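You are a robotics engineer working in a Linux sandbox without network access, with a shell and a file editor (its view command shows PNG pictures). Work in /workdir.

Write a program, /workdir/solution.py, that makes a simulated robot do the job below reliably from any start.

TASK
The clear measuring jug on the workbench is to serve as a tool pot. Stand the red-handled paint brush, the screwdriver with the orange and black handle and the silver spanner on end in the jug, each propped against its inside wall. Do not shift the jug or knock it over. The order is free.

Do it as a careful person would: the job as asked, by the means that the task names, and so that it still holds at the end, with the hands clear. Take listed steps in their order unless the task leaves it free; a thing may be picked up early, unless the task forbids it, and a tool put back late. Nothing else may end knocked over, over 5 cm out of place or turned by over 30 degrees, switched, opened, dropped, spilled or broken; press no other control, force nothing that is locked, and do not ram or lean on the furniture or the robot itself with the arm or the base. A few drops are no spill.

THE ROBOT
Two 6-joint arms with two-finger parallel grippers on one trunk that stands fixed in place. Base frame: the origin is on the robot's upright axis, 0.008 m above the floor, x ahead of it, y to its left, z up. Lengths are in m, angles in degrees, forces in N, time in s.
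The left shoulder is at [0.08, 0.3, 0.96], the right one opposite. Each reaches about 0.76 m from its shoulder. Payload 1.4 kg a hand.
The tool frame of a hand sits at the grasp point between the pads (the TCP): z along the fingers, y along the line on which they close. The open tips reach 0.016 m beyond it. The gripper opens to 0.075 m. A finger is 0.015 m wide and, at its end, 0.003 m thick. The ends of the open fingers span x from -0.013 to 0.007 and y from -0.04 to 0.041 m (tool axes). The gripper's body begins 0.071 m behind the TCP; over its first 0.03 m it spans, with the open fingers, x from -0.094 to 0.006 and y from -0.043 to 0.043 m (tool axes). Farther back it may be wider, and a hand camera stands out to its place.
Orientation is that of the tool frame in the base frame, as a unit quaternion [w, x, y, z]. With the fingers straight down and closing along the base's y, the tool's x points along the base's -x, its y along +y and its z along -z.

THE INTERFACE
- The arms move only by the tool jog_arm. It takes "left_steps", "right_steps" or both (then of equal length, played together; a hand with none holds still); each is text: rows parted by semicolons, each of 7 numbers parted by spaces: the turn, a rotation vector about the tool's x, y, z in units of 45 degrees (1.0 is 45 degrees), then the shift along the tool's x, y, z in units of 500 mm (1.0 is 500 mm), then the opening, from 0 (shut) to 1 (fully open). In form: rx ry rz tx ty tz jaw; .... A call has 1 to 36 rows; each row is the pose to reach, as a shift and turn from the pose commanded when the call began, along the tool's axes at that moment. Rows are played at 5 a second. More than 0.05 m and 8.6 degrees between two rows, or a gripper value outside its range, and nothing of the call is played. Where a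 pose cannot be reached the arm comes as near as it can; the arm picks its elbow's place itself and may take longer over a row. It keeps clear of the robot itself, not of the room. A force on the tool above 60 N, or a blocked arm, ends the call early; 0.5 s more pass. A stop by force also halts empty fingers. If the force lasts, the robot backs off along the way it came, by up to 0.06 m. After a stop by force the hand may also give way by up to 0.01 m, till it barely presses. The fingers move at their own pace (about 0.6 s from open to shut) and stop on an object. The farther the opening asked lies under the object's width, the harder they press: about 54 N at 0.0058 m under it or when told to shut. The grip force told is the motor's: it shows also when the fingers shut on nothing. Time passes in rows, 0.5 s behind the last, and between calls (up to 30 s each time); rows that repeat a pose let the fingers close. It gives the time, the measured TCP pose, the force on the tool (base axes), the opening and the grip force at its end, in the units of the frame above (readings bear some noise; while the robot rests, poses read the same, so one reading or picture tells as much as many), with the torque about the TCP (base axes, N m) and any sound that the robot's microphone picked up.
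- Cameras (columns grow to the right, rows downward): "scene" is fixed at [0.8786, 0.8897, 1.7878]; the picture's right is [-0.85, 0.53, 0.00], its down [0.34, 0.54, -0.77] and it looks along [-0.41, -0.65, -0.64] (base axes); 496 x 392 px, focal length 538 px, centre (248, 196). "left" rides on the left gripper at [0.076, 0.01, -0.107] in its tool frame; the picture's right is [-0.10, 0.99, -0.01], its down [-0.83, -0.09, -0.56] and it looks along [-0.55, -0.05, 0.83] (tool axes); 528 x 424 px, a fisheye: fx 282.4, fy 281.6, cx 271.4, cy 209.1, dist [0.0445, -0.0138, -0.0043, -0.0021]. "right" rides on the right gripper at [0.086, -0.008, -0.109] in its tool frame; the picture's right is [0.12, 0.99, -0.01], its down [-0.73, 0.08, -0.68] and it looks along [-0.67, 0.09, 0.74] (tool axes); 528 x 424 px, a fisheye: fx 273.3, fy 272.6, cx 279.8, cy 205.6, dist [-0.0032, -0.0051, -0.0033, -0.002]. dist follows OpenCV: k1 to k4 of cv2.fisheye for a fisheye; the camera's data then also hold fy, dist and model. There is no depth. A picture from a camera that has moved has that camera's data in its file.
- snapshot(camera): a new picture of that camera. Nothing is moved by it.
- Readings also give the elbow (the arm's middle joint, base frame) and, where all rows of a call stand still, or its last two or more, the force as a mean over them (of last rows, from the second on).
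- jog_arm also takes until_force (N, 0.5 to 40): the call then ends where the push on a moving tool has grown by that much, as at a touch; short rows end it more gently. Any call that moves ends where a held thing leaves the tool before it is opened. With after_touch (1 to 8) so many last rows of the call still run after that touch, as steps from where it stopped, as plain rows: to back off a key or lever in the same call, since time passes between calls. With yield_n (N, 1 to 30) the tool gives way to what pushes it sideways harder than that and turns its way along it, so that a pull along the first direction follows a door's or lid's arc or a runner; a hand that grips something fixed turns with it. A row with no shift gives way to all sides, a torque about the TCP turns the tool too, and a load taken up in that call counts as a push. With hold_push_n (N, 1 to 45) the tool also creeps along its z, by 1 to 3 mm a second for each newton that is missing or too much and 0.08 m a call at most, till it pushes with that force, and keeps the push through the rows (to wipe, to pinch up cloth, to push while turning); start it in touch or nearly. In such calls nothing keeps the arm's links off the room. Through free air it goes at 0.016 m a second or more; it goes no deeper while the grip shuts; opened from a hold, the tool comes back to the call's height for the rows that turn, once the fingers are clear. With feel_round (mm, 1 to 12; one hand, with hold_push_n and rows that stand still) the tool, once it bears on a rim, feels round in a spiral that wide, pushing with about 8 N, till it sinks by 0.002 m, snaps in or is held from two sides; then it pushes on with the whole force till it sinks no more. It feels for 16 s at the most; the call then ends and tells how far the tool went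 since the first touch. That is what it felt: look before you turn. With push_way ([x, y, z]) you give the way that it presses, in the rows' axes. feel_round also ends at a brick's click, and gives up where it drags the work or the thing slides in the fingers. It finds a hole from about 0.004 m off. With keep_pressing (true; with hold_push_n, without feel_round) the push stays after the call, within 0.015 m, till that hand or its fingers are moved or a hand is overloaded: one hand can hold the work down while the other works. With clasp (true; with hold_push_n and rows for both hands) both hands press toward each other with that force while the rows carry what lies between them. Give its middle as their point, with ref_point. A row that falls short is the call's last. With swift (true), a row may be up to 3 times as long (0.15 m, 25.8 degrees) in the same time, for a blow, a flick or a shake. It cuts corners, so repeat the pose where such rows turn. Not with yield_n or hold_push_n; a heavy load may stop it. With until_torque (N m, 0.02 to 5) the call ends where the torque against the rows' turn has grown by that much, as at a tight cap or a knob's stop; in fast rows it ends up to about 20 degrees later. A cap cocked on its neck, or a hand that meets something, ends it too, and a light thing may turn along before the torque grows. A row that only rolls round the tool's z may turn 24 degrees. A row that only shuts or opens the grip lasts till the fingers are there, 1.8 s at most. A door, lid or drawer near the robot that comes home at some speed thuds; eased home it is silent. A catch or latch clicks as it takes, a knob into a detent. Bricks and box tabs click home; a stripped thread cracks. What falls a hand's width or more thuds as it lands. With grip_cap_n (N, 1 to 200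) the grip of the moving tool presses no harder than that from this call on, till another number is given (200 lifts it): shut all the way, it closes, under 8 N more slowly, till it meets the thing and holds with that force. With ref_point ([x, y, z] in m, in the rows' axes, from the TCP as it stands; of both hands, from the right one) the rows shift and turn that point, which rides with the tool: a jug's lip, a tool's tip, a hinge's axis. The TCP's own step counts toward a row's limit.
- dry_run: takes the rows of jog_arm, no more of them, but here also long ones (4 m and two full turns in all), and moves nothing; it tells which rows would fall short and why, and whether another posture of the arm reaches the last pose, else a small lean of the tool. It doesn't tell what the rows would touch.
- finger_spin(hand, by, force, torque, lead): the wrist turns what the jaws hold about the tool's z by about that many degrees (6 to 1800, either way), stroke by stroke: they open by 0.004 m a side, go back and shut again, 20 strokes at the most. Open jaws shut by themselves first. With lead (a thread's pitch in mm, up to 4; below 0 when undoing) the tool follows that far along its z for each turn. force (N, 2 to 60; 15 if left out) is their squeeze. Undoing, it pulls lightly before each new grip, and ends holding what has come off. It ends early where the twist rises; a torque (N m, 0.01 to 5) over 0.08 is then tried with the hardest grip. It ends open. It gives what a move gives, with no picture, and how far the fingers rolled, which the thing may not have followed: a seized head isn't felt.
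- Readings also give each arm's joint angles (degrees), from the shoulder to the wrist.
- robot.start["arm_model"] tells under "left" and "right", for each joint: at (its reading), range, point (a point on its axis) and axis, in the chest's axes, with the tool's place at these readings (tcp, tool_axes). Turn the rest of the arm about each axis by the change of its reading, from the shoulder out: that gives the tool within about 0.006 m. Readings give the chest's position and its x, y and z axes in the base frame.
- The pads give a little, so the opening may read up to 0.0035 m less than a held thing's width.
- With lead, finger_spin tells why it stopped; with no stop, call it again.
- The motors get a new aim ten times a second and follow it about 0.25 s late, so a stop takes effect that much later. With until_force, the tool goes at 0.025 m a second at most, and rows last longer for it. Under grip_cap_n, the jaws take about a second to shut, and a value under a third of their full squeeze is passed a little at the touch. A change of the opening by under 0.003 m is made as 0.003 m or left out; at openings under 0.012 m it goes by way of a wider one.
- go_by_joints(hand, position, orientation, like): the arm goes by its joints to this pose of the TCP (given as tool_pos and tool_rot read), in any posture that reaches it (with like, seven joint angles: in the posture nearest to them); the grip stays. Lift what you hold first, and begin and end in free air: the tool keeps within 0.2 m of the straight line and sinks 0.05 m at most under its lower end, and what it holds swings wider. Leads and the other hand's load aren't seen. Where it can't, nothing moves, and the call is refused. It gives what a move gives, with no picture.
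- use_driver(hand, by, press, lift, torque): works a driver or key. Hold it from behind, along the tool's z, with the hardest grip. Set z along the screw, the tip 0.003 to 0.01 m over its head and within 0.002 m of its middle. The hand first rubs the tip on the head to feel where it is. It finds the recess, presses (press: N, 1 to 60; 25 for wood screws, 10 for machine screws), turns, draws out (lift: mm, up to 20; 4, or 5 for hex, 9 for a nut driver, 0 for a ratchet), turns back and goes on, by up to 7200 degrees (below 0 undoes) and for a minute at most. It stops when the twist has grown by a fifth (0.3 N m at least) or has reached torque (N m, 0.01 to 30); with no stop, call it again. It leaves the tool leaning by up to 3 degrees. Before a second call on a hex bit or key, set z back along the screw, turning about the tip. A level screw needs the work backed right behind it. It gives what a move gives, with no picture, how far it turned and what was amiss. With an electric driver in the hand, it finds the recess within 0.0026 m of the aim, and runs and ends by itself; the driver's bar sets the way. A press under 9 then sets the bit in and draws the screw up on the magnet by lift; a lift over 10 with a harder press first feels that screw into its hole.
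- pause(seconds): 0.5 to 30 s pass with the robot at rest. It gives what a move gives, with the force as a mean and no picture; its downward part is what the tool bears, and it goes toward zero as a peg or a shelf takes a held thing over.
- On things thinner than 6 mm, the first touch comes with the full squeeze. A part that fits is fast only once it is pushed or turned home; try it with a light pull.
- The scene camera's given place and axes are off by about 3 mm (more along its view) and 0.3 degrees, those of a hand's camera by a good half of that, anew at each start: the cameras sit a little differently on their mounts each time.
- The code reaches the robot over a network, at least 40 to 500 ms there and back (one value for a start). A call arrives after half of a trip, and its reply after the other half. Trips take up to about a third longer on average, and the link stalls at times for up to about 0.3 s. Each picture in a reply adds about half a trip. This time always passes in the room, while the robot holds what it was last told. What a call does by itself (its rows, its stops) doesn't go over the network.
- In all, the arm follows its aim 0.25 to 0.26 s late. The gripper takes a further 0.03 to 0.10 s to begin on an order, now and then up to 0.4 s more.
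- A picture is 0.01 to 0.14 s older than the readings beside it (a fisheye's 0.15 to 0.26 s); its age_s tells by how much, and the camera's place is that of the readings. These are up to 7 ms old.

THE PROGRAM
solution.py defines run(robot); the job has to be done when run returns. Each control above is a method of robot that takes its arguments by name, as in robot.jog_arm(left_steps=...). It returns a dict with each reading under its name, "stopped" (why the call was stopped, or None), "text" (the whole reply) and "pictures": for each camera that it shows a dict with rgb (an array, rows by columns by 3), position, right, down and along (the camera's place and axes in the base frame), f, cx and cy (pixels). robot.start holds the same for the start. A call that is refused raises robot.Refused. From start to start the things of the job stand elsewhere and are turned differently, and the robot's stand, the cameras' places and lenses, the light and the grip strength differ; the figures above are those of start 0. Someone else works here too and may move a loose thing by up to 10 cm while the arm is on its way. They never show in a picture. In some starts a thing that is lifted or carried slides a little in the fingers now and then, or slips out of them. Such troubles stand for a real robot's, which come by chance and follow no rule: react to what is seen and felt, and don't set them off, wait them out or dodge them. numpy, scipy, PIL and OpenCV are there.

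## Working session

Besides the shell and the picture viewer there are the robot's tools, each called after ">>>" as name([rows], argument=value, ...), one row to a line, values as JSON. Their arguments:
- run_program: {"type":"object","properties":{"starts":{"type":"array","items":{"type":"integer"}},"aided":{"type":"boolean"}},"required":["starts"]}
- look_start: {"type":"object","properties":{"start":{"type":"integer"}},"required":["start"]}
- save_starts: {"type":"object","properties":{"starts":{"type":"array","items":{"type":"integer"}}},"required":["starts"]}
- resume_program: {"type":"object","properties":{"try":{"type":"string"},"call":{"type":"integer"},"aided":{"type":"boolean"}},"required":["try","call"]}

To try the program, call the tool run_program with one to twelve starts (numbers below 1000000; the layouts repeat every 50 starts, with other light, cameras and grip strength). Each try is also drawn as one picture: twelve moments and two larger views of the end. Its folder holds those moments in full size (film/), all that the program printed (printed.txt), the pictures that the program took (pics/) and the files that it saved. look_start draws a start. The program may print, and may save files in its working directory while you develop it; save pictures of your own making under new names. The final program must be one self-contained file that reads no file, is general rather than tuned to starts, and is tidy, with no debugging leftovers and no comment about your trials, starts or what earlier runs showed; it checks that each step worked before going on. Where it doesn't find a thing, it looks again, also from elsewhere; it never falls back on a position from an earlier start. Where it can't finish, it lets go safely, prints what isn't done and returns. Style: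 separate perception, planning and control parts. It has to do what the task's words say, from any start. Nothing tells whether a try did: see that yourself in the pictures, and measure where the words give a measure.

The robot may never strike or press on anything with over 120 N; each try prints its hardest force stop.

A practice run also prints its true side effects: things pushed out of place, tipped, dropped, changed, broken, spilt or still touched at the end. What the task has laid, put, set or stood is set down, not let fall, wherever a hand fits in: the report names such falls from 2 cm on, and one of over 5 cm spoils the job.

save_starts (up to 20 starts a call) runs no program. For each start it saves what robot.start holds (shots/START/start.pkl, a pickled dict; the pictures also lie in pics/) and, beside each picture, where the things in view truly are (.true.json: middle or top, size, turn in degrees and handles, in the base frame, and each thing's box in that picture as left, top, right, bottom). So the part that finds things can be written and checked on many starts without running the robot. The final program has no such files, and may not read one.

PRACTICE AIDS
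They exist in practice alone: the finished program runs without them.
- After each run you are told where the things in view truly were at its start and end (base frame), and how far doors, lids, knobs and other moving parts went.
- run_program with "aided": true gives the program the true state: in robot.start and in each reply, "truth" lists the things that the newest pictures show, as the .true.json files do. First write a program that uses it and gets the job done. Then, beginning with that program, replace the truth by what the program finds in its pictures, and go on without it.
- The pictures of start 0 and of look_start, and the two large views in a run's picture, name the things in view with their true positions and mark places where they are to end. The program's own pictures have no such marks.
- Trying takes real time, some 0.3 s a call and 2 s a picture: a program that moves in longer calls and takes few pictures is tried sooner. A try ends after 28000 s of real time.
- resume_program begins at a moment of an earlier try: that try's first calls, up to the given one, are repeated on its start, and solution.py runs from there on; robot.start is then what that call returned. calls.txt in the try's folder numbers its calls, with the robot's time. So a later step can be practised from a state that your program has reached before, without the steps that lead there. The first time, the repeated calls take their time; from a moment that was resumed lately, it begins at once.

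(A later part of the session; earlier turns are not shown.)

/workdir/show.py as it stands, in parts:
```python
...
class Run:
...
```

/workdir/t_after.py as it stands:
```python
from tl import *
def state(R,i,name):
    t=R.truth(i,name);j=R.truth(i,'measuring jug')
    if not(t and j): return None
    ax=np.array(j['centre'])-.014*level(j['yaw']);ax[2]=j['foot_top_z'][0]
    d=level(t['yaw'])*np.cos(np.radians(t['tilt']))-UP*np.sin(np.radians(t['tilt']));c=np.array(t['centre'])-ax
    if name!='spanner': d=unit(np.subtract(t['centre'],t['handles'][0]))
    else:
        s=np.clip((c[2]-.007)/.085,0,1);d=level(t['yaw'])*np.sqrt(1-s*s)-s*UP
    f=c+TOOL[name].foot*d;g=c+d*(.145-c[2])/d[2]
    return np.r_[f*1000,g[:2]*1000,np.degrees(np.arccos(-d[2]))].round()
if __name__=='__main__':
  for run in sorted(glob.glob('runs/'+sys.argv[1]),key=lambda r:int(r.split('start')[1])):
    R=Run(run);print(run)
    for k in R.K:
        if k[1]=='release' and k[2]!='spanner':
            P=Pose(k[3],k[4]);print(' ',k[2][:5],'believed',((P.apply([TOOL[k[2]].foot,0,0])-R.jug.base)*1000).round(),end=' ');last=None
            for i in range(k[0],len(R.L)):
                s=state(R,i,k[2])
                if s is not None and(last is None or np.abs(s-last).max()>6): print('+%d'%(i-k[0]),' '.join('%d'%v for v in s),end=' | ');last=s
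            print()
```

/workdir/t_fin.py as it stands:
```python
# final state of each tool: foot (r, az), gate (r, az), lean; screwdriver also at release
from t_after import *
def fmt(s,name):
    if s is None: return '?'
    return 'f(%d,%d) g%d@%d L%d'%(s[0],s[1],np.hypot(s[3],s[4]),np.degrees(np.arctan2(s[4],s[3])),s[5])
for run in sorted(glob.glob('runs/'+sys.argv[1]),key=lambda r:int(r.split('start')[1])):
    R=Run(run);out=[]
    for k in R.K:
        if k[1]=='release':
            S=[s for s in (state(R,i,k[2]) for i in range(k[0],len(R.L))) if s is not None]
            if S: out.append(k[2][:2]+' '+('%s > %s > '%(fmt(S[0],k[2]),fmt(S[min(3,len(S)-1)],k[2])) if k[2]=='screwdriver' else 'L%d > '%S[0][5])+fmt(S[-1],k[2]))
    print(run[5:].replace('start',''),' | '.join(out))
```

View /workdir/pics/a.png

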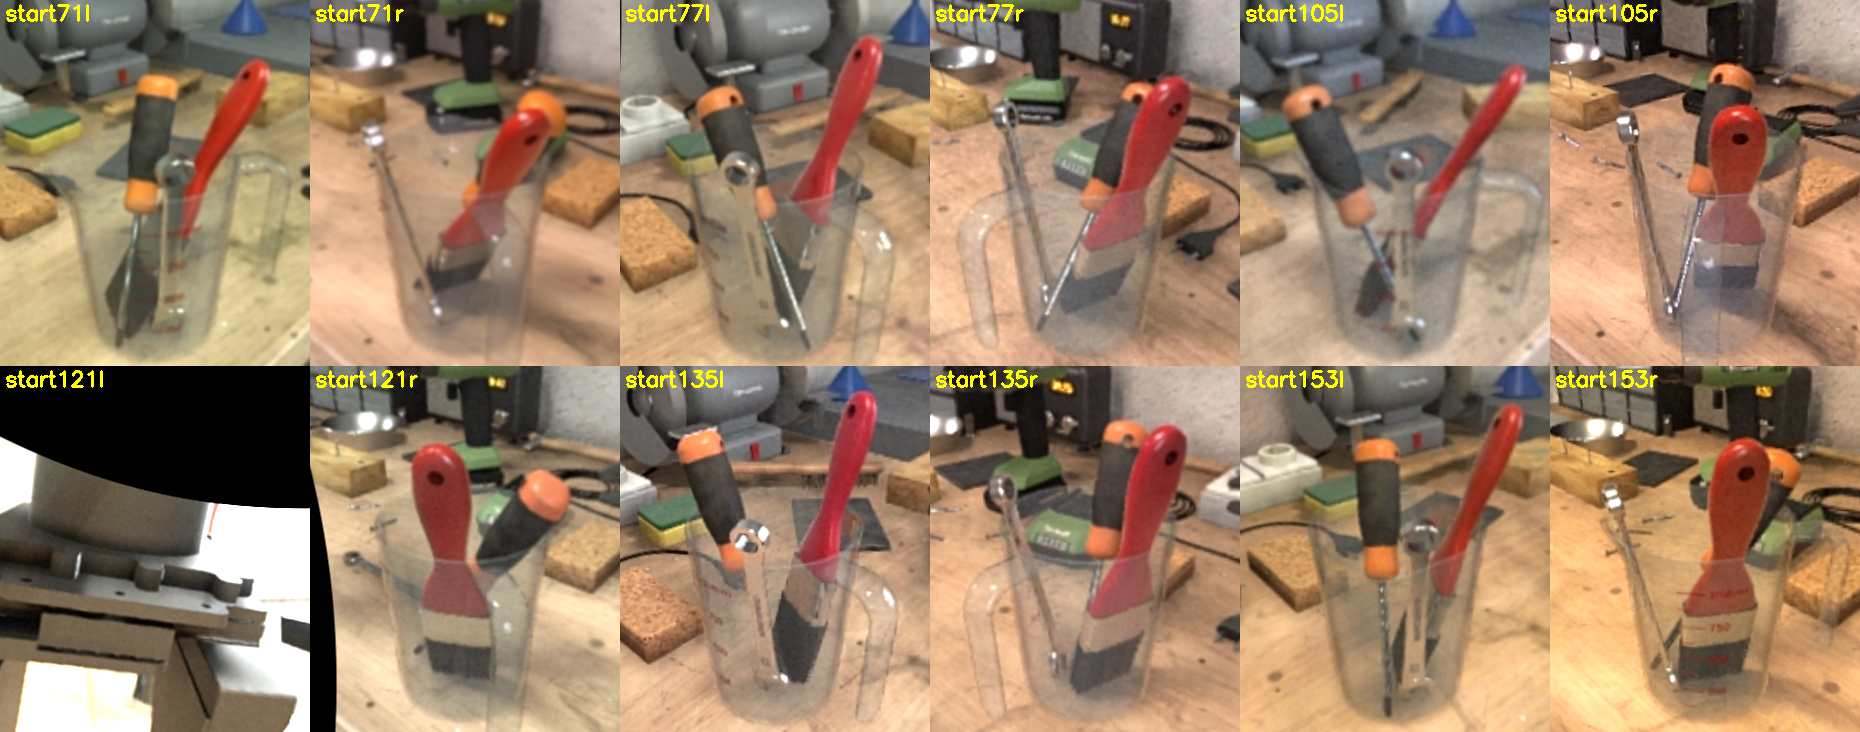

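>>> run_program(starts=[121,171,203,89], aided=true)

```text
start 121: the program ran to its end; ended at 546 s after 393 calls; force stops 0; side effects: none; picture: runs/022_start121/film.png
truly, at the start (base frame, m): paint brush middle [0.664, -0.179, 0.864], turned -82.0 degrees; measuring jug middle [0.536, 0.122, 0.928], turned -122.0 degrees; cross screwdriver middle [0.537, -0.232, 0.871], turned -42.0 degrees; spanner middle [0.656, 0.284, 0.86], turned -78.0 degrees; thick screw middle [0.681, 0.399, 0.859], turned 3.0 degrees; thick screw middle [0.698, 0.463, 0.859], turned -33.0 degrees; thick screw middle [0.739, 0.355, 0.859], turned 66.0 degrees; middle workbench drawer middle [0.729, 0.383, 0.716], slid to 0.0 (shut 0.0, open 0.515); pine block middle [0.779, -0.318, 0.878], turned -82.0 degrees; sanding block middle [0.774, 0.15, 0.871], turned 2.0 degrees; bench battery charger middle [0.807, 0.267, 0.881], turned -80.0 degrees; right started screw middle [0.737, 0.574, 0.913], slid to 0.0 (shut 0.0, open 0.022); steel plate middle [0.757, -0.059, 0.86], turned -64.0 degrees; bench charger plug middle [0.783, 0.088, 0.863], turned -86.0 degrees; driver chuck middle [0.777, 0.456, 1.046], turned to 0.0 degrees (shut 0.0, open 360.0); right workbench drawer middle [0.748, -0.08, 0.716], slid to 0.0 (shut 0.0, open 0.515)
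truly, at the end (base frame, m): paint brush middle [0.526, 0.104, 0.964], turned 58.0 degrees; measuring jug middle [0.536, 0.122, 0.928], turned -122.0 degrees; cross screwdriver middle [0.57, 0.129, 0.96], turned 164.0 degrees; spanner middle [0.522, 0.17, 0.945], turned -61.0 degrees; steel plate middle [0.757, -0.059, 0.86], turned -64.0 degrees; thick screw middle [0.681, 0.399, 0.859], turned 3.0 degrees; bench charger plug middle [0.783, 0.088, 0.863], turned -86.0 degrees; sanding block middle [0.774, 0.15, 0.871], turned 2.0 degrees
truly, parts that move: middle workbench drawer slides from 0 (shut) to 515 (open) mm: 0 at the start, 0 to 0 on the way, 0 at the end; right started screw slides from 0 (shut) to 22 (open) mm: 0 at the start, 0 to 0 on the way, 0 at the end; driver chuck turns from 0 (shut) to 360 (open) degrees: 0 at the start, 0 to 0 on the way, 0 at the end; right workbench drawer slides from 0 (shut) to 515 (open) mm: 0 at the start, 0 to 0 on the way, 0 at the end; driver trigger slides from 0 (shut) to 7 (open) mm: -0 at the start, -0 to -0 on the way, -0 at the end; driver pack gauge button slides from 0 (shut) to 2 (open) mm: -0 at the start, -0 to -0 on the way, -0 at the end; bench grinder switch turns from -7 (shut) to 7 (open) degrees: -7 at the start, -7 to -7 on the way, -7 at the end; bench grinder wheels turns from 0 (shut) to 180 (open) degrees: 0 at the start, 0 to 0 on the way, 0 at the end
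paint brush: the right arm was stopped (stopped in row 6 (right hand): the held thing left the tool; the commanded pose is now the measured one)
spanner: the left arm was stopped (stopped in row 8 (left hand): the held thing left the tool; the commanded pose is now the measured one)
spanner: the left arm was stopped (stopped in row 7 (left hand): the held thing left the tool; the commanded pose is now the measured one)
All three tools stand in the jug

start 171: the program ran to its end; ended at 525 s after 364 calls; force stops 0; side effects: none; picture: runs/022_start171/film.png
truly, at the start (base frame, m): paint brush middle [0.664, -0.179, 0.864], turned -82.0 degrees; measuring jug middle [0.536, 0.122, 0.928], turned -122.0 degrees; cross screwdriver middle [0.537, -0.232, 0.871], turned -42.0 degrees; spanner middle [0.656, 0.284, 0.86], turned -78.0 degrees; thick screw middle [0.681, 0.399, 0.859], turned 3.0 degrees; thick screw middle [0.698, 0.463, 0.859], turned -33.0 degrees; thick screw middle [0.739, 0.355, 0.859], turned 66.0 degrees; pine block middle [0.779, -0.318, 0.878], turned -82.0 degrees; middle workbench drawer middle [0.729, 0.383, 0.716], slid to 0.0 (shut 0.0, open 0.515); sanding block middle [0.774, 0.15, 0.871], turned 2.0 degrees; bench battery charger middle [0.807, 0.267, 0.881], turned -80.0 degrees; steel plate middle [0.757, -0.059, 0.86], turned -64.0 degrees; right started screw middle [0.737, 0.574, 0.913], slid to 0.0 (shut 0.0, open 0.022); bench charger plug middle [0.782, 0.079, 0.863], turned -81.0 degrees; driver chuck middle [0.777, 0.456, 1.046], turned to 0.0 degrees (shut 0.0, open 360.0); right workbench drawer middle [0.748, -0.08, 0.716], slid to 0.0 (shut 0.0, open 0.515)
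truly, at the end (base frame, m): paint brush middle [0.538, 0.107, 0.959], turned 68.0 degrees; measuring jug middle [0.535, 0.123, 0.928], turned -122.0 degrees; cross screwdriver middle [0.556, 0.14, 0.948], turned 139.0 degrees; spanner middle [0.505, 0.148, 0.945], turned -33.0 degrees; steel plate middle [0.757, -0.059, 0.86], turned -64.0 degrees; thick screw middle [0.681, 0.399, 0.859], turned 3.0 degrees; bench charger plug middle [0.782, 0.079, 0.863], turned -81.0 degrees; sanding block middle [0.774, 0.15, 0.871], turned 2.0 degrees; thick screw middle [0.739, 0.355, 0.859], turned 66.0 degrees
truly, parts that move: middle workbench drawer slides from 0 (shut) to 515 (open) mm: 0 at the start, 0 to 0 on the way, 0 at the end; right started screw slides from 0 (shut) to 22 (open) mm: 0 at the start, 0 to 0 on the way, 0 at the end; driver chuck turns from 0 (shut) to 360 (open) degrees: 0 at the start, 0 to 0 on the way, 0 at the end; right workbench drawer slides from 0 (shut) to 515 (open) mm: 0 at the start, 0 to 0 on the way, 0 at the end; driver trigger slides from 0 (shut) to 7 (open) mm: -0 at the start, -0 to -0 on the way, -0 at the end; driver pack gauge button slides from 0 (shut) to 2 (open) mm: -0 at the start, -0 to -0 on the way, -0 at the end; bench grinder wheels turns from 0 (shut) to 180 (open) degrees: 0 at the start, 0 to 0 on the way, 0 at the end; bench grinder switch turns from -7 (shut) to 7 (open) degrees: -7 at the start, -7 to -7 on the way, -7 at the end
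screwdriver: the right arm was stopped (stopped in row 6 (right hand): the held thing left the tool; the commanded pose is now the measured one)
paint brush: the right arm was stopped (stopped in row 5 (right hand): the held thing left the tool; the commanded pose is now the measured one)
All three tools stand in the jug

start 203: the program ran to its end; ended at 487 s after 306 calls; force stops 0; side effects: none; picture: runs/022_start203/film.png
truly, at the start (base frame, m): paint brush middle [0.683, -0.218, 0.86], turned 93.0 degrees; measuring jug middle [0.641, 0.039, 0.924], turned -45.0 degrees; cross screwdriver middle [0.543, -0.182, 0.867], turned 43.0 degrees; spanner middle [0.559, 0.238, 0.855], turned -43.0 degrees; thick screw middle [0.724, 0.269, 0.855], turned -9.0 degrees; thick screw middle [0.763, 0.294, 0.855], turned -56.0 degrees; thick screw middle [0.811, 0.3, 0.855], turned -19.0 degrees; right workbench drawer middle [0.768, -0.194, 0.711], slid to 0.0 (shut 0.0, open 0.515); steel plate middle [0.805, -0.185, 0.855], turned -79.0 degrees; pine block middle [0.814, -0.404, 0.873], turned -93.0 degrees; middle workbench drawer middle [0.791, 0.269, 0.711], slid to 0.0 (shut 0.0, open 0.515); right started screw middle [0.816, 0.458, 0.908], slid to 0.0 (shut 0.0, open 0.022)
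truly, at the end (base frame, m): paint brush middle [0.606, 0.017, 0.963], turned 54.0 degrees; measuring jug middle [0.641, 0.039, 0.924], turned -45.0 degrees; cross screwdriver middle [0.656, 0.037, 0.956], turned 157.0 degrees; spanner middle [0.606, 0.085, 0.94], turned -66.0 degrees; thick screw middle [0.724, 0.269, 0.855], turned -9.0 degrees; steel plate middle [0.805, -0.185, 0.855], turned -79.0 degrees; bench charger plug middle [0.835, -0.049, 0.858], turned -93.0 degrees; sanding block middle [0.815, 0.032, 0.866], turned -3.0 degrees; thick screw middle [0.763, 0.294, 0.855], turned -56.0 degrees
truly, parts that move: right workbench drawer slides from 0 (shut) to 515 (open) mm: 0 at the start, 0 to 0 on the way, 0 at the end; middle workbench drawer slides from 0 (shut) to 515 (open) mm: 0 at the start, 0 to 0 on the way, 0 at the end; right started screw slides from 0 (shut) to 22 (open) mm: 0 at the start, 0 to 0 on the way, 0 at the end; driver chuck turns from 0 (shut) to 360 (open) degrees: 0 at the start, 0 to 0 on the way, 0 at the end; driver trigger slides from 0 (shut) to 7 (open) mm: -0 at the start, -0 to -0 on the way, -0 at the end; middle started screw slides from 0 (shut) to 22 (open) mm: 0 at the start, 0 to 0 on the way, 0 at the end; driver pack gauge button slides from 0 (shut) to 2 (open) mm: -0 at the start, -0 to -0 on the way, -0 at the end; bench grinder switch turns from -7 (shut) to 7 (open) degrees: -7 at the start, -7 to -7 on the way, -7 at the end
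All three tools stand in the jug

start 89: the program ran to its end; ended at 439 s after 294 calls; force stops 0; side effects: none; picture: runs/022_start89/film.png
truly, at the start (base frame, m): paint brush middle [0.669, -0.158, 0.863], turned 123.0 degrees; measuring jug middle [0.575, 0.053, 0.927], turned -10.0 degrees; cross screwdriver middle [0.532, -0.238, 0.87], turned 85.0 degrees; spanner middle [0.495, 0.283, 0.858], turned 69.0 degrees; thick screw middle [0.643, 0.393, 0.858], turned -14.0 degrees; thick screw middle [0.675, 0.338, 0.858], turned 16.0 degrees; thick screw middle [0.732, 0.42, 0.858], turned -61.0 degrees; middle workbench drawer middle [0.709, 0.361, 0.715], slid to 0.0 (shut 0.0, open 0.515); right started screw middle [0.702, 0.552, 0.911], slid to 0.0 (shut 0.0, open 0.022); bench battery charger middle [0.796, 0.251, 0.88], turned -75.0 degrees; pine block middle [0.81, -0.333, 0.877], turned -92.0 degrees; sanding block middle [0.772, 0.132, 0.87], turned 7.0 degrees; driver chuck middle [0.788, 0.365, 1.045], turned to 0.0 degrees (shut 0.0, open 360.0); middle started screw middle [0.694, 0.621, 0.911], slid to 0.0 (shut 0.0, open 0.022)
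truly, at the end (base frame, m): paint brush middle [0.556, 0.015, 0.966], turned 76.0 degrees; measuring jug middle [0.573, 0.053, 0.927], turned -10.0 degrees; cross screwdriver middle [0.561, 0.062, 0.949], turned -165.0 degrees; spanner middle [0.536, 0.088, 0.943], turned -53.0 degrees; thick screw middle [0.675, 0.338, 0.858], turned 16.0 degrees; steel plate middle [0.793, -0.07, 0.859], turned -96.0 degrees; thick screw middle [0.643, 0.393, 0.858], turned -14.0 degrees; bench charger plug middle [0.783, 0.048, 0.862], turned -88.0 degrees; sanding block middle [0.772, 0.132, 0.87], turned 7.0 degrees
truly, parts that move: middle workbench drawer slides from 0 (shut) to 515 (open) mm: 0 at the start, 0 to 0 on the way, 0 at the end; right started screw slides from 0 (shut) to 22 (open) mm: 0 at the start, 0 to 0 on the way, 0 at the end; driver chuck turns from 0 (shut) to 360 (open) degrees: 0 at the start, 0 to 0 on the way, 0 at the end; middle started screw slides from 0 (shut) to 22 (open) mm: 0 at the start, 0 to 0 on the way, 0 at the end; driver trigger slides from 0 (shut) to 7 (open) mm: -0 at the start, -0 to -0 on the way, -0 at the end; driver pack gauge button slides from 0 (shut) to 2 (open) mm: -0 at the start, -0 to -0 on the way, -0 at the end; right workbench drawer slides from 0 (shut) to 515 (open) mm: 0 at the start, 0 to 0 on the way, 0 at the end; bench grinder switch turns from -7 (shut) to 7 (open) degrees: -7 at the start, -7 to -7 on the way, -7 at the end
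All three tools stand in the jug
```

```bash
cd /workdir && OMP_NUM_THREADS=1 python t_fin.py '022*'; for s in 121 171 203 89; do echo $s $(grep -E "find (pa|sp)" runs/022_start$s/notes.txt | sed 's/find //; s/paint //; s/\[ */[/g' | tr -s ' ' | awk '{printf "%s %s %s %s | ",$1,$2,$3,$4}'); done; cp -r parts parts_v6
```

```text
022_89 sc f(-8,-4) g33@6 L17 > f(-56,-8) g38@23 L35 > f(-55,-8) g39@22 L35 | pa L11 > f(2,-13) g49@-95 L15 | sp L12 > f(-8,12) g58@125 L18
022_121 sc f(2,4) g35@-9 L14 > f(0,1) g39@-10 L16 > f(-1,2) g38@-11 L16 | pa L15 > f(3,3) g48@-120 L21 | sp L12 > f(-10,16) g56@120 L15
022_171 sc f(16,17) g37@-6 L12 > f(20,14) g41@-1 L10 > f(-22,37) g37@-21 L28 | pa L13 > f(14,16) g48@-104 L26 | sp L12 > f(-18,1) g54@157 L15
022_203 sc f(-1,-2) g34@-25 L14 > f(-1,-3) g38@-24 L15 > f(-1,-3) g38@-24 L15 | pa L13 > f(-8,-10) g49@-127 L15 | sp L0 > f(-16,15) g58@121 L15
121 [48] brush [0.6604 -0.1765 | [48] spanner [0.6552 0.2838 | [128] brush [0.5296 -0.1927 | [150] brush [0.5304 -0.1449 | [262] spanner [0.6076 0.2727 | [314] spanner [0.5656 0.3284 | [339] spanner [0.563 0.3302 |
171 [48] brush [0.6615 -0.1774 | [48] spanner [0.6547 0.2841 | [194] brush [0.5426 -0.2006 | [215] brush [0.5441 -0.2003 | [282] spanner [0.6062 0.2728 |
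203 [48] brush [0.681 -0.2232 | [48] spanner [0.5574 0.237 | [149] brush [0.5664 -0.2307 |
89 [48] brush [0.6708 -0.1635 | [48] spanner [0.4952 0.2839 | [126] brush [0.6135 -0.2118 | [214] spanner [0.5119 0.2231 |
```

```bash
cd /workdir && python tl.py '022_start171' 'held sc|stand sc' | cut -c1-170; cat t_after.py | head -20; python - <<'E'
from t_after import *
R=Run('runs/022_start171')
k=[k for k in R.K if k[1]=='release'][0]
N={int(l[1:l.index(']')]):l.strip() for l in open(R.run+'/notes.txt') if ' lag ' in l}
for i in range(k[0]-24,k[0]+3):
    s=state(R,i,'screwdriver')
    if i in N: print(None if s is None else np.round(s).astype(int),re.sub(' +',' ',N[i])[:110])
E
```

```text
== runs/022_start171
104 stand screwdriver [ -0.001 0. 0.018 -0.015 -0.079 -0.096 -5.418 -122.732] [0. 0. 0. 0. 0. 0. 0. 0.] [0. 0. 0. 0. 0. 0.01 0. 0. ]
127 stand screwdriver [ -0.001 0. 0.013 -0.01 -0.043 -0.153 -3.753 -122.871] [0. 0. 0. 0. 0. 0. 0. 0.] [0. 0. 0. 0. 0.01 0.01 0. 0. ]
131 held screwdriver [ 0.5 1.2 -0.7 -4.3 0.8 2.2 -0. ] 0.65 [0.3441]
131 stand screwdriver [ -0.001 0. -0.007 -0.008 -0.122 -0.045 -15.134 -129.013] [0. 0. 0. 0. 0. 0. 0. 0.] [0. 0. 0. 0. 0.01 0.03 0. 0. ]
134 held screwdriver [ 0.1 -0.3 -0. 0.2 0.1 2.1 -0.8] 0.65 [0.3306]
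140 held screwdriver [ 0. -0. 0.7 0.1 -0. 1.3 -0.4] 0.65 [0.3299]
145 held screwdriver [ 0.1 -0.1 0.1 0.2 0. 0.2 0.6] 0.58 [0.3278]
151 held screwdriver [-0.1 -0. -1.1 0.1 0. 0.4 0.4] 0.53 [0.3067]
164 release screwdriver foot over floor -7, centre err [-0. -5.  2.]
257 release paint brush foot over floor -4, centre err [ 4. -1.  4.]
358 release spanner foot over floor -4, centre err [ 6. -1.  5.]
from tl import *
def state(R,i,name):
    t=R.truth(i,name);j=R.truth(i,'measuring jug')
    if not(t and j): return None
    ax=np.array(j['centre'])-.014*level(j['yaw']);ax[2]=j['foot_top_z'][0]
    d=level(t['yaw'])*np.cos(np.radians(t['tilt']))-UP*np.sin(np.radians(t['tilt']));c=np.array(t['centre'])-ax
    if name!='spanner': d=unit(np.subtract(t['centre'],t['handles'][0]))
    else:
        s=np.clip((c[2]-.007)/.085,0,1);d=level(t['yaw'])*np.sqrt(1-s*s)-s*UP
    f=c+TOOL[name].foot*d;g=c+d*(.145-c[2])/d[2]
    return np.r_[f*1000,g[:2]*1000,np.degrees(np.arccos(-d[2]))].round()
if __name__=='__main__':
  for run in sorted(glob.glob('runs/'+sys.argv[1]),key=lambda r:int(r.split('start')[1])):
    R=Run(run);print(run)
    for k in R.K:
        if k[1]=='release' and k[2]!='spanner':
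            P=Pose(k[3],k[4]);print(' ',k[2][:5],'believed',((P.apply([TOOL[k[2]].foot,0,0])-R.jug.base)*1000).round(),end=' ');last=None
            for i in range(k[0],len(R.L)):
                s=state(R,i,k[2])
                if s is not None and(last is None or np.abs(s-last).max()>6): print('+%d'%(i-k[0]),' '.join('%d'%v for v in s),end=' | ');last=s
[-1 -3 78 -9 -7  8] [141] right 13 [0.5251 0.1184 1.1079] lag [ 2.2 -0.9 17.7] F [4.1, 3.5, 1.3] w 0.0326
[ 5 -1 84 -4 -5  9] [142] right 3 [0.5281 0.1177 1.1143] lag [ 1. -1. 26.4] F [2.4, 2.6, -0.4] w 0.0326
[ 6  5 97 -1  0 10] [143] right 3 [0.5281 0.1181 1.1256] lag [ 0.3 -1.6 24.9] F [3.6, 2.5, -1.3] w 0.0326
[  5   3  24 -10  -8   9] [146] right 13 [0.5311 0.1197 1.0537] lag [3.5 1. 3.4] F [0.2, 1.0, 1.6] w 0.0326
[ 4  4 22 -9 -7  8] [147] right 2 [0.5324 0.1199 1.0514] lag [5.2 1.7 8.6] F [-0.8, -0.3, 0.3] w 0.0326
[ 6  7 24 -7 -6  9] [148] right 2 [0.5344 0.1202 1.0539] lag [ 5.1 2.1 11. ] F [-3.2, -2.2, -1.8] w 0.0326
[ 9  7 25 -6 -6  9] [149] right 2 [0.5345 0.1207 1.0546] lag [ 5.2 2. 13. ] F [-4.3, -2.8, -2.7] w 0.0326
[ 6  5 15 27 -7 10] [152] right 11 [0.5824 0.1206 1.0434] lag [2.4 1. 3.8] F [-1.1, 0.4, -1.4] w 0.0326
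[ 7  9  6 32 -6 12] [153] right 2 [0.5843 0.1215 1.0342] lag [2.5 1. 9.3] F [4.9, 4.3, 1.1] w 0.0326
[ 6  9  7 31 -6 12] [154] right 2 [0.5844 0.1217 1.0344] lag [ 2.8 1. 13.3] F [1.9, 1.6, -0.4] w 0.0326
[ 8 10  5 33 -5 12] [155] right 2 [0.5855 0.1223 1.0332] lag [ 2. 0.2 18.4] F [2.4, 2.1, -0.2] w 0.0326
[ 7  9 10 32 -6 12] [156] right 2 [0.5853 0.1215 1.0376] lag [ 1.6 0.4 19.2] F [-3.8, -2.4, -3.7] w 0.0326
[10  9  6 33 -6 11] [157] right 1 [0.5852 0.1218 1.0347] lag [ 1.6 0.1 17.1] F [7.0, 4.8, 1.4] w 0.0326
[10  9  3 33 -6 11] [158] right 1 [0.5855 0.1221 1.0315] lag [ 1.3 -0.2 17.2] F [10.3, 7.1, 1.6] w 0.0326
[11 10  3 34 -5 11] [159] right 1 [0.5856 0.1226 1.0314] lag [ 1.2 -0.7 14.4] F [8.1, 4.9, 1.1] w 0.0326
[14 13  4 35 -5 11] [160] right 1 [0.5862 0.1227 1.0315] lag [ 0.6 -0.8 11.3] F [7.4, 4.6, 1.4] w 0.0326
[14 13  4 35 -5 11] [161] right 1 [0.5864 0.1224 1.0319] lag [ 0.3 -0.5 7.9] F [11.5, 7.7, 4.0] w 0.0326
[15 14  4 36 -4 11] [162] right 1 [0.5866 0.123 1.0316] lag [ 0.1 -1.2 5.2] F [7.7, 4.8, 2.6] w 0.0326
[16 17  4 37 -4 12] [163] right 1 [0.5872 0.1236 1.0319] lag [-0.5 -1.8 2. ] F [10.7, 7.0, 4.5] w 0.0326
[16 17  4 37 -4 12] [164] right 1 [0.587 0.124 1.0311] lag [-0.3 -2.2 5.7] F [-4.0, -3.5, -2.3] w 0.0326
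[20 14  3 41 -1 10] [165] right 3 [0.587 0.1241 1.0313] lag [-0.3 -2.3 5.6] F [0.0, -0.4, 0.2] w 0.0397
[20 14  3 41 -1 10] [166] right 3 [0.587 0.1242 1.0312] lag [-0.3 -2.4 5.6] F [0.4, 0.6, -0.5] w 0.0528
```

>>> run_program(starts=[151,154,156,162,166,170,172,173], aided=true)

```text
start 151: the program ran to its end; ended at 439 s after 266 calls; force stops 0; side effects: none; picture: runs/023_start151/film.png
truly, at the start (base frame, m): paint brush middle [0.59, -0.159, 0.871], turned -100.0 degrees; measuring jug middle [0.487, 0.106, 0.936], turned 178.0 degrees; cross screwdriver middle [0.457, -0.257, 0.878], turned -101.0 degrees; spanner middle [0.526, 0.275, 0.867], turned -143.0 degrees; thick screw middle [0.647, 0.284, 0.866], turned 33.0 degrees; thick screw middle [0.665, 0.371, 0.866], turned -54.0 degrees; pine block middle [0.673, -0.333, 0.885], turned -140.0 degrees; middle workbench drawer middle [0.682, 0.333, 0.723], slid to 0.0 (shut 0.0, open 0.515); thick screw middle [0.713, 0.413, 0.866], turned -52.0 degrees; steel plate middle [0.706, -0.12, 0.867], turned -100.0 degrees; right started screw middle [0.691, 0.524, 0.92], slid to 0.0 (shut 0.0, open 0.022); bench battery charger middle [0.759, 0.216, 0.888], turned -80.0 degrees; right workbench drawer middle [0.698, -0.13, 0.723], slid to 0.0 (shut 0.0, open 0.515); sanding block middle [0.726, 0.1, 0.878], turned 2.0 degrees; middle started screw middle [0.688, 0.594, 0.92], slid to 0.0 (shut 0.0, open 0.022); bench charger plug middle [0.742, 0.047, 0.87], turned -90.0 degrees
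truly, at the end (base frame, m): paint brush middle [0.492, 0.07, 0.972], turned 76.0 degrees; measuring jug middle [0.487, 0.107, 0.936], turned 178.0 degrees; cross screwdriver middle [0.527, 0.112, 0.965], turned -173.0 degrees; spanner middle [0.476, 0.14, 0.953], turned -39.0 degrees; steel plate middle [0.706, -0.12, 0.867], turned -100.0 degrees; thick screw middle [0.647, 0.284, 0.866], turned 33.0 degrees; bench charger plug middle [0.742, 0.047, 0.87], turned -90.0 degrees; sanding block middle [0.726, 0.1, 0.878], turned 2.0 degrees; pine block middle [0.673, -0.333, 0.885], turned -140.0 degrees
truly, parts that move: middle workbench drawer slides from 0 (shut) to 515 (open) mm: 0 at the start, 0 to 0 on the way, 0 at the end; right started screw slides from 0 (shut) to 22 (open) mm: 0 at the start, 0 to 0 on the way, 0 at the end; right workbench drawer slides from 0 (shut) to 515 (open) mm: 0 at the start, 0 to 0 on the way, 0 at the end; middle started screw slides from 0 (shut) to 22 (open) mm: 0 at the start, 0 to 0 on the way, 0 at the end; driver chuck turns from 0 (shut) to 360 (open) degrees: 0 at the start, 0 to 0 on the way, 0 at the end; driver trigger slides from 0 (shut) to 7 (open) mm: -0 at the start, -0 to -0 on the way, -0 at the end; left started screw slides from 0 (shut) to 22 (open) mm: 0 at the start, 0 to 0 on the way, 0 at the end; driver pack gauge button slides from 0 (shut) to 2 (open) mm: -0 at the start, -0 to -0 on the way, -0 at the end
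All three tools stand in the jug

start 154: the program ran to its end; ended at 355 s after 197 calls; force stops 0; side effects: none; picture: runs/023_start154/film.png
truly, at the start (base frame, m): paint brush middle [0.473, -0.322, 0.872], turned -99.0 degrees; measuring jug middle [0.467, -0.014, 0.936], turned 49.0 degrees; cross screwdriver middle [0.383, -0.22, 0.879], turned 74.0 degrees; spanner middle [0.478, 0.22, 0.868], turned -59.0 degrees; thick screw middle [0.641, 0.256, 0.867], turned -72.0 degrees; thick screw middle [0.689, 0.296, 0.867], turned -93.0 degrees; thick screw middle [0.723, 0.221, 0.867], turned -3.0 degrees; right started screw middle [0.732, 0.4, 0.92], slid to 0.0 (shut 0.0, open 0.022); middle workbench drawer middle [0.697, 0.212, 0.724], slid to 0.0 (shut 0.0, open 0.515); pine block middle [0.615, -0.478, 0.886], turned -135.0 degrees; middle started screw middle [0.74, 0.469, 0.92], slid to 0.0 (shut 0.0, open 0.022); driver chuck middle [0.761, 0.269, 1.054], turned to 0.0 degrees (shut 0.0, open 360.0); bench battery charger middle [0.758, 0.086, 0.889], turned -88.0 degrees; left started screw middle [0.747, 0.539, 0.92], slid to 0.0 (shut 0.0, open 0.022); driver trigger middle [0.824, 0.244, 1.01], slid to -0.0 (shut 0.0, open 0.007); sanding block middle [0.708, -0.025, 0.879], turned -6.0 degrees
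truly, at the end (base frame, m): paint brush middle [0.452, -0.062, 0.972], turned 82.0 degrees; measuring jug middle [0.463, -0.015, 0.936], turned 49.0 degrees; cross screwdriver middle [0.455, -0.018, 0.958], turned -164.0 degrees; spanner middle [0.435, 0.01, 0.953], turned -60.0 degrees; steel plate middle [0.637, -0.252, 0.868], turned -48.0 degrees; pine block middle [0.615, -0.478, 0.886], turned -135.0 degrees
truly, parts that move: right started screw slides from 0 (shut) to 22 (open) mm: 0 at the start, 0 to 0 on the way, 0 at the end; middle workbench drawer slides from 0 (shut) to 515 (open) mm: 0 at the start, 0 to 0 on the way, 0 at the end; middle started screw slides from 0 (shut) to 22 (open) mm: 0 at the start, 0 to 0 on the way, 0 at the end; driver chuck turns from 0 (shut) to 360 (open) degrees: 0 at the start, 0 to 0 on the way, 0 at the end; left started screw slides from 0 (shut) to 22 (open) mm: 0 at the start, 0 to 0 on the way, 0 at the end; driver trigger slides from 0 (shut) to 7 (open) mm: -0 at the start, -0 to -0 on the way, -0 at the end; driver pack gauge button slides from 0 (shut) to 2 (open) mm: -0 at the start, -0 to -0 on the way, -0 at the end; right workbench drawer slides from 0 (shut) to 515 (open) mm: 0 at the start, 0 to 0 on the way, 0 at the end
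All three tools stand in the jug

start 156: the program ran to its end; ended at 436 s after 313 calls; force stops 0; side effects: none; picture: runs/023_start156/film.png
truly, at the start (base frame, m): paint brush middle [0.59, -0.276, 0.874], turned 106.0 degrees; measuring jug middle [0.519, 0.062, 0.938], turned -69.0 degrees; cross screwdriver middle [0.458, -0.214, 0.881], turned 135.0 degrees; spanner middle [0.51, 0.247, 0.87], turned -164.0 degrees; thick screw middle [0.596, 0.381, 0.869], turned -46.0 degrees; thick screw middle [0.662, 0.296, 0.869], turned 10.0 degrees; thick screw middle [0.648, 0.401, 0.869], turned -70.0 degrees; right started screw middle [0.618, 0.524, 0.922], slid to 0.0 (shut 0.0, open 0.022); pine block middle [0.717, -0.322, 0.888], turned -93.0 degrees; bench battery charger middle [0.706, 0.221, 0.891], turned -76.0 degrees; steel plate middle [0.676, -0.131, 0.87], turned -89.0 degrees; sanding block middle [0.68, 0.103, 0.881], turned 6.0 degrees; right workbench drawer middle [0.667, -0.128, 0.726], slid to 0.0 (shut 0.0, open 0.515); middle started screw middle [0.611, 0.593, 0.922], slid to 0.0 (shut 0.0, open 0.022); driver chuck middle [0.737, 0.328, 1.056], turned to 0.0 degrees (shut 0.0, open 360.0); left started screw middle [0.604, 0.663, 0.922], slid to 0.0 (shut 0.0, open 0.022)
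truly, at the end (base frame, m): paint brush middle [0.506, 0.048, 0.97], turned 73.0 degrees; measuring jug middle [0.519, 0.063, 0.938], turned -68.0 degrees; cross screwdriver middle [0.52, 0.073, 0.958], turned 152.0 degrees; spanner middle [0.472, 0.081, 0.955], turned -29.0 degrees; steel plate middle [0.676, -0.131, 0.87], turned -89.0 degrees; sanding block middle [0.68, 0.103, 0.881], turned 6.0 degrees; bench charger plug middle [0.721, 0.016, 0.873], turned -86.0 degrees; thick screw middle [0.596, 0.381, 0.869], turned -46.0 degrees; thick screw middle [0.662, 0.296, 0.869], turned 10.0 degrees; bench battery charger middle [0.706, 0.221, 0.891], turned -76.0 degrees; driver chuck middle [0.737, 0.328, 1.056], turned to 0.0 degrees (shut 0.0, open 360.0)
truly, parts that move: right started screw slides from 0 (shut) to 22 (open) mm: 0 at the start, 0 to 0 on the way, 0 at the end; right workbench drawer slides from 0 (shut) to 515 (open) mm: 0 at the start, 0 to 0 on the way, 0 at the end; middle started screw slides from 0 (shut) to 22 (open) mm: 0 at the start, 0 to 0 on the way, 0 at the end; driver chuck turns from 0 (shut) to 360 (open) degrees: 0 at the start, 0 to 0 on the way, 0 at the end; left started screw slides from 0 (shut) to 22 (open) mm: 0 at the start, 0 to 0 on the way, 0 at the end; driver trigger slides from 0 (shut) to 7 (open) mm: -0 at the start, -0 to -0 on the way, -0 at the end; driver pack gauge button slides from 0 (shut) to 2 (open) mm: -0 at the start, -0 to -0 on the way, -0 at the end; bench grinder switch turns from -7 (shut) to 7 (open) degrees: -7 at the start, -7 to -7 on the way, -7 at the end
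paint brush: the right arm was stopped (stopped in row 7 (right hand): the held thing left the tool; the commanded pose is now the measured one)
spanner: the left arm was stopped (stopped in row 9 (left hand): the held thing left the tool; the commanded pose is now the measured one)
All three tools stand in the jug

start 162: the program ran to its end; ended at 293 s after 187 calls; force stops 0; side effects: none; picture: runs/023_start162/film.png
truly, at the start (base frame, m): paint brush middle [0.49, -0.21, 0.86], turned 120.0 degrees; measuring jug middle [0.474, 0.022, 0.924], turned -70.0 degrees; cross screwdriver middle [0.336, -0.23, 0.867], turned -102.0 degrees; spanner middle [0.472, 0.277, 0.855], turned -116.0 degrees; thick screw middle [0.597, 0.37, 0.854], turned -63.0 degrees; pine block middle [0.585, -0.424, 0.873], turned -66.0 degrees; thick screw middle [0.632, 0.243, 0.854], turned -31.0 degrees; steel plate middle [0.618, -0.184, 0.855], turned -149.0 degrees; thick screw middle [0.707, 0.284, 0.854], turned 19.0 degrees; right started screw middle [0.69, 0.457, 0.908], slid to 0.0 (shut 0.0, open 0.022); bench battery charger middle [0.716, 0.143, 0.876], turned -88.0 degrees; sanding block middle [0.65, 0.037, 0.866], turned 4.0 degrees; wire brush middle [0.753, -0.335, 0.871], turned -83.0 degrees; middle started screw middle [0.697, 0.527, 0.908], slid to 0.0 (shut 0.0, open 0.022); driver chuck middle [0.748, 0.251, 1.041], turned to 0.0 degrees (shut 0.0, open 360.0); bench charger plug middle [0.728, -0.057, 0.858], turned -90.0 degrees
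truly, at the end (base frame, m): paint brush middle [0.457, -0.004, 0.963], turned 71.0 degrees; measuring jug middle [0.474, 0.022, 0.924], turned -70.0 degrees; cross screwdriver middle [0.492, 0.04, 0.955], turned -166.0 degrees; spanner middle [0.447, 0.077, 0.94], turned -74.0 degrees; steel plate middle [0.618, -0.184, 0.855], turned -149.0 degrees; sanding block middle [0.65, 0.037, 0.866], turned 4.0 degrees; thick screw middle [0.632, 0.243, 0.854], turned -31.0 degrees; bench charger plug middle [0.728, -0.057, 0.858], turned -90.0 degrees; pine block middle [0.585, -0.424, 0.873], turned -66.0 degrees
truly, parts that move: right started screw slides from 0 (shut) to 22 (open) mm: 0 at the start, 0 to 0 on the way, 0 at the end; middle started screw slides from 0 (shut) to 22 (open) mm: 0 at the start, 0 to 0 on the way, 0 at the end; driver chuck turns from 0 (shut) to 360 (open) degrees: 0 at the start, 0 to 0 on the way, 0 at the end; driver trigger slides from 0 (shut) to 7 (open) mm: -0 at the start, -0 to -0 on the way, -0 at the end; left started screw slides from 0 (shut) to 22 (open) mm: 0 at the start, 0 to 0 on the way, 0 at the end; driver pack gauge button slides from 0 (shut) to 2 (open) mm: -0 at the start, -0 to -0 on the way, -0 at the end; right workbench drawer slides from 0 (shut) to 515 (open) mm: 0 at the start, 0 to 0 on the way, 0 at the end; bench grinder switch turns from -7 (shut) to 7 (open) degrees: -7 at the start, -7 to -7 on the way, -7 at the end
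All three tools stand in the jug

start 166: the program ran to its end; ended at 367 s after 267 calls; force stops 0; side effects: none; picture: runs/023_start166/film.png
truly, at the start (base frame, m): paint brush middle [0.569, -0.286, 0.871], turned 61.0 degrees; measuring jug middle [0.474, 0.038, 0.935], turned 116.0 degrees; cross screwdriver middle [0.456, -0.175, 0.878], turned -110.0 degrees; spanner middle [0.48, 0.235, 0.866], turned -20.0 degrees; thick screw middle [0.573, 0.36, 0.866], turned 90.0 degrees; thick screw middle [0.618, 0.359, 0.866], turned -15.0 degrees; thick screw middle [0.646, 0.368, 0.866], turned -43.0 degrees; pine block middle [0.745, -0.316, 0.885], turned -81.0 degrees; steel plate middle [0.709, -0.129, 0.867], turned -85.0 degrees; middle workbench drawer middle [0.629, 0.335, 0.723], slid to 0.0 (shut 0.0, open 0.515); right workbench drawer middle [0.673, -0.126, 0.723], slid to 0.0 (shut 0.0, open 0.515); right started screw middle [0.627, 0.526, 0.919], slid to 0.0 (shut 0.0, open 0.022); bench battery charger middle [0.713, 0.223, 0.888], turned -77.0 degrees; sanding block middle [0.687, 0.105, 0.878], turned 5.0 degrees; middle started screw middle [0.62, 0.596, 0.919], slid to 0.0 (shut 0.0, open 0.022); driver chuck middle [0.707, 0.333, 1.053], turned to 0.0 degrees (shut 0.0, open 360.0)
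truly, at the end (base frame, m): paint brush middle [0.472, -0.016, 0.974], turned 70.0 degrees; measuring jug middle [0.474, 0.038, 0.935], turned 116.0 degrees; cross screwdriver middle [0.503, 0.033, 0.966], turned -169.0 degrees; spanner middle [0.461, 0.059, 0.952], turned -68.0 degrees; steel plate middle [0.709, -0.129, 0.867], turned -85.0 degrees; thick screw middle [0.573, 0.36, 0.866], turned 90.0 degrees; sanding block middle [0.687, 0.105, 0.878], turned 5.0 degrees
truly, parts that move: middle workbench drawer slides from 0 (shut) to 515 (open) mm: 0 at the start, 0 to 0 on the way, 0 at the end; right workbench drawer slides from 0 (shut) to 515 (open) mm: 0 at the start, 0 to 0 on the way, 0 at the end; right started screw slides from 0 (shut) to 22 (open) mm: 0 at the start, 0 to 0 on the way, 0 at the end; middle started screw slides from 0 (shut) to 22 (open) mm: 0 at the start, 0 to 0 on the way, 0 at the end; driver chuck turns from 0 (shut) to 360 (open) degrees: 0 at the start, 0 to 0 on the way, 0 at the end; driver trigger slides from 0 (shut) to 7 (open) mm: -0 at the start, -0 to -0 on the way, -0 at the end; left started screw slides from 0 (shut) to 22 (open) mm: 0 at the start, 0 to 0 on the way, 0 at the end; driver pack gauge button slides from 0 (shut) to 2 (open) mm: -0 at the start, -0 to -0 on the way, -0 at the end
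All three tools stand in the jug

start 170: the program ran to its end; ended at 367 s after 238 calls; force stops 0; side effects: none; picture: runs/023_start170/film.png
truly, at the start (base frame, m): paint brush middle [0.522, -0.152, 0.864], turned -96.0 degrees; measuring jug middle [0.457, 0.062, 0.928], turned -15.0 degrees; cross screwdriver middle [0.388, -0.261, 0.871], turned -99.0 degrees; spanner middle [0.435, 0.255, 0.86], turned -80.0 degrees; thick screw middle [0.537, 0.389, 0.859], turned -41.0 degrees; thick screw middle [0.564, 0.228, 0.859], turned 48.0 degrees; thick screw middle [0.627, 0.272, 0.859], turned -19.0 degrees; middle workbench drawer middle [0.595, 0.302, 0.716], slid to 0.0 (shut 0.0, open 0.515); right started screw middle [0.599, 0.492, 0.913], slid to 0.0 (shut 0.0, open 0.022); bench battery charger middle [0.675, 0.186, 0.881], turned -79.0 degrees; middle started screw middle [0.595, 0.562, 0.913], slid to 0.0 (shut 0.0, open 0.022); sanding block middle [0.644, 0.069, 0.871], turned 3.0 degrees; steel plate middle [0.629, -0.204, 0.86], turned -89.0 degrees; driver chuck middle [0.714, 0.307, 1.046], turned to 0.0 degrees (shut 0.0, open 360.0); pine block middle [0.665, -0.375, 0.878], turned -87.0 degrees; left started screw middle [0.591, 0.632, 0.913], slid to 0.0 (shut 0.0, open 0.022)
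truly, at the end (base frame, m): paint brush middle [0.438, 0.023, 0.968], turned 81.0 degrees; measuring jug middle [0.457, 0.062, 0.928], turned -15.0 degrees; cross screwdriver middle [0.445, 0.07, 0.95], turned -166.0 degrees; spanner middle [0.419, 0.098, 0.945], turned -59.0 degrees; thick screw middle [0.564, 0.228, 0.859], turned 48.0 degrees; steel plate middle [0.629, -0.204, 0.86], turned -89.0 degrees; bench charger plug middle [0.657, -0.017, 0.863], turned -82.0 degrees; sanding block middle [0.644, 0.069, 0.871], turned 3.0 degrees; thick screw middle [0.537, 0.389, 0.859], turned -41.0 degrees; thick screw middle [0.627, 0.272, 0.859], turned -19.0 degrees
truly, parts that move: middle workbench drawer slides from 0 (shut) to 515 (open) mm: 0 at the start, 0 to 0 on the way, 0 at the end; right started screw slides from 0 (shut) to 22 (open) mm: 0 at the start, 0 to 0 on the way, 0 at the end; middle started screw slides from 0 (shut) to 22 (open) mm: 0 at the start, 0 to 0 on the way, 0 at the end; driver chuck turns from 0 (shut) to 360 (open) degrees: 0 at the start, 0 to 0 on the way, 0 at the end; left started screw slides from 0 (shut) to 22 (open) mm: 0 at the start, 0 to 0 on the way, 0 at the end; driver trigger slides from 0 (shut) to 7 (open) mm: -0 at the start, -0 to -0 on the way, -0 at the end; right workbench drawer slides from 0 (shut) to 515 (open) mm: 0 at the start, 0 to 0 on the way, 0 at the end; driver pack gauge button slides from 0 (shut) to 2 (open) mm: -0 at the start, -0 to -0 on the way, -0 at the end
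All three tools stand in the jug

start 172: the program ran to its end; ended at 406 s after 275 calls; force stops 0; side effects: none; picture: runs/023_start172/film.png
truly, at the start (base frame, m): paint brush middle [0.587, -0.14, 0.873], turned 91.0 degrees; measuring jug middle [0.555, 0.097, 0.937], turned 5.0 degrees; cross screwdriver middle [0.488, -0.255, 0.88], turned -81.0 degrees; spanner middle [0.566, 0.334, 0.868], turned -6.0 degrees; thick screw middle [0.669, 0.377, 0.868], turned -65.0 degrees; pine block middle [0.68, -0.311, 0.886], turned -84.0 degrees; thick screw middle [0.701, 0.327, 0.868], turned 59.0 degrees; thick screw middle [0.716, 0.411, 0.868], turned -87.0 degrees; middle workbench drawer middle [0.695, 0.346, 0.724], slid to 0.0 (shut 0.0, open 0.515); bench battery charger middle [0.772, 0.229, 0.889], turned -80.0 degrees; steel plate middle [0.717, -0.094, 0.868], turned -83.0 degrees; right started screw middle [0.705, 0.536, 0.921], slid to 0.0 (shut 0.0, open 0.022); driver chuck middle [0.742, 0.368, 1.054], turned to 0.0 degrees (shut 0.0, open 360.0); sanding block middle [0.738, 0.112, 0.879], turned 2.0 degrees; right workbench drawer middle [0.709, -0.117, 0.724], slid to 0.0 (shut 0.0, open 0.515); middle started screw middle [0.703, 0.606, 0.921], slid to 0.0 (shut 0.0, open 0.022)
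truly, at the end (base frame, m): paint brush middle [0.54, 0.064, 0.97], turned 79.0 degrees; measuring jug middle [0.555, 0.097, 0.937], turned 5.0 degrees; cross screwdriver middle [0.543, 0.108, 0.959], turned -171.0 degrees; spanner middle [0.511, 0.126, 0.954], turned -39.0 degrees; steel plate middle [0.717, -0.094, 0.868], turned -83.0 degrees; pine block middle [0.68, -0.311, 0.886], turned -84.0 degrees; sanding block middle [0.738, 0.112, 0.879], turned 2.0 degrees; bench charger plug middle [0.774, 0.059, 0.871], turned -86.0 degrees; driver chuck middle [0.742, 0.368, 1.054], turned to 0.0 degrees (shut 0.0, open 360.0); thick screw middle [0.701, 0.327, 0.868], turned 59.0 degrees; thick screw middle [0.669, 0.377, 0.868], turned -65.0 degrees
truly, parts that move: middle workbench drawer slides from 0 (shut) to 515 (open) mm: 0 at the start, 0 to 0 on the way, 0 at the end; right started screw slides from 0 (shut) to 22 (open) mm: 0 at the start, 0 to 0 on the way, 0 at the end; driver chuck turns from 0 (shut) to 360 (open) degrees: 0 at the start, 0 to 0 on the way, 0 at the end; right workbench drawer slides from 0 (shut) to 515 (open) mm: 0 at the start, 0 to 0 on the way, 0 at the end; middle started screw slides from 0 (shut) to 22 (open) mm: 0 at the start, 0 to 0 on the way, 0 at the end; driver trigger slides from 0 (shut) to 7 (open) mm: -0 at the start, -0 to -0 on the way, -0 at the end; driver pack gauge button slides from 0 (shut) to 2 (open) mm: -0 at the start, -0 to -0 on the way, -0 at the end; bench grinder switch turns from -7 (shut) to 7 (open) degrees: -7 at the start, -7 to -7 on the way, -7 at the end
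All three tools stand in the jug

start 173: the program ran to its end; ended at 360 s after 262 calls; force stops 0; side effects: none; picture: runs/023_start173/film.png
truly, at the start (base frame, m): paint brush middle [0.523, -0.364, 0.876], turned 115.0 degrees; measuring jug middle [0.566, -0.034, 0.94], turned -91.0 degrees; cross screwdriver middle [0.462, -0.202, 0.883], turned -8.0 degrees; spanner middle [0.512, 0.162, 0.872], turned -156.0 degrees; thick screw middle [0.64, 0.236, 0.871], turned -37.0 degrees; thick screw middle [0.72, 0.246, 0.871], turned -27.0 degrees; thick screw middle [0.708, 0.157, 0.871], turned 36.0 degrees; middle workbench drawer middle [0.698, 0.184, 0.728], slid to 0.0 (shut 0.0, open 0.515); pine block middle [0.651, -0.513, 0.89], turned -100.0 degrees; driver chuck middle [0.753, 0.237, 1.058], turned to 0.0 degrees (shut 0.0, open 360.0); left started screw middle [0.75, 0.51, 0.924], slid to 0.0 (shut 0.0, open 0.022); bench battery charger middle [0.757, 0.057, 0.893], turned -88.0 degrees; driver trigger middle [0.818, 0.219, 1.014], slid to -0.0 (shut 0.0, open 0.007); driver battery pack middle [0.836, 0.214, 0.888], turned 75.0 degrees
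truly, at the end (base frame, m): paint brush middle [0.557, -0.061, 0.979], turned 70.0 degrees; measuring jug middle [0.565, -0.034, 0.94], turned -91.0 degrees; cross screwdriver middle [0.568, -0.013, 0.962], turned -167.0 degrees; spanner middle [0.542, 0.015, 0.957], turned -68.0 degrees; steel plate middle [0.649, -0.258, 0.872], turned -144.0 degrees; sanding block middle [0.707, -0.054, 0.883], turned -6.0 degrees; bench charger plug middle [0.746, -0.128, 0.875], turned -86.0 degrees; thick screw middle [0.64, 0.236, 0.871], turned -37.0 degrees; thick screw middle [0.708, 0.157, 0.871], turned 36.0 degrees; driver chuck middle [0.753, 0.237, 1.058], turned to 0.0 degrees (shut 0.0, open 360.0); sponge middle [0.815, -0.212, 0.884]; bench battery charger middle [0.757, 0.057, 0.893], turned -88.0 degrees; thick screw middle [0.72, 0.246, 0.871], turned -27.0 degrees; pine block middle [0.651, -0.513, 0.89], turned -100.0 degrees
truly, parts that move: middle workbench drawer slides from 0 (shut) to 515 (open) mm: 0 at the start, 0 to 0 on the way, 0 at the end; driver chuck turns from 0 (shut) to 360 (open) degrees: 0 at the start, 0 to 0 on the way, 0 at the end; left started screw slides from 0 (shut) to 22 (open) mm: 0 at the start, 0 to 0 on the way, 0 at the end; driver trigger slides from 0 (shut) to 7 (open) mm: -0 at the start, -0 to -0 on the way, -0 at the end; right started screw slides from 0 (shut) to 22 (open) mm: 0 at the start, 0 to 0 on the way, 0 at the end; middle started screw slides from 0 (shut) to 22 (open) mm: 0 at the start, 0 to 0 on the way, 0 at the end; driver pack gauge button slides from 0 (shut) to 2 (open) mm: -0 at the start, -0 to -0 on the way, -0 at the end; right workbench drawer slides from 0 (shut) to 515 (open) mm: -0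 at the start, -0 to -0 on the way, -0 at the end
All three tools stand in the jug
```

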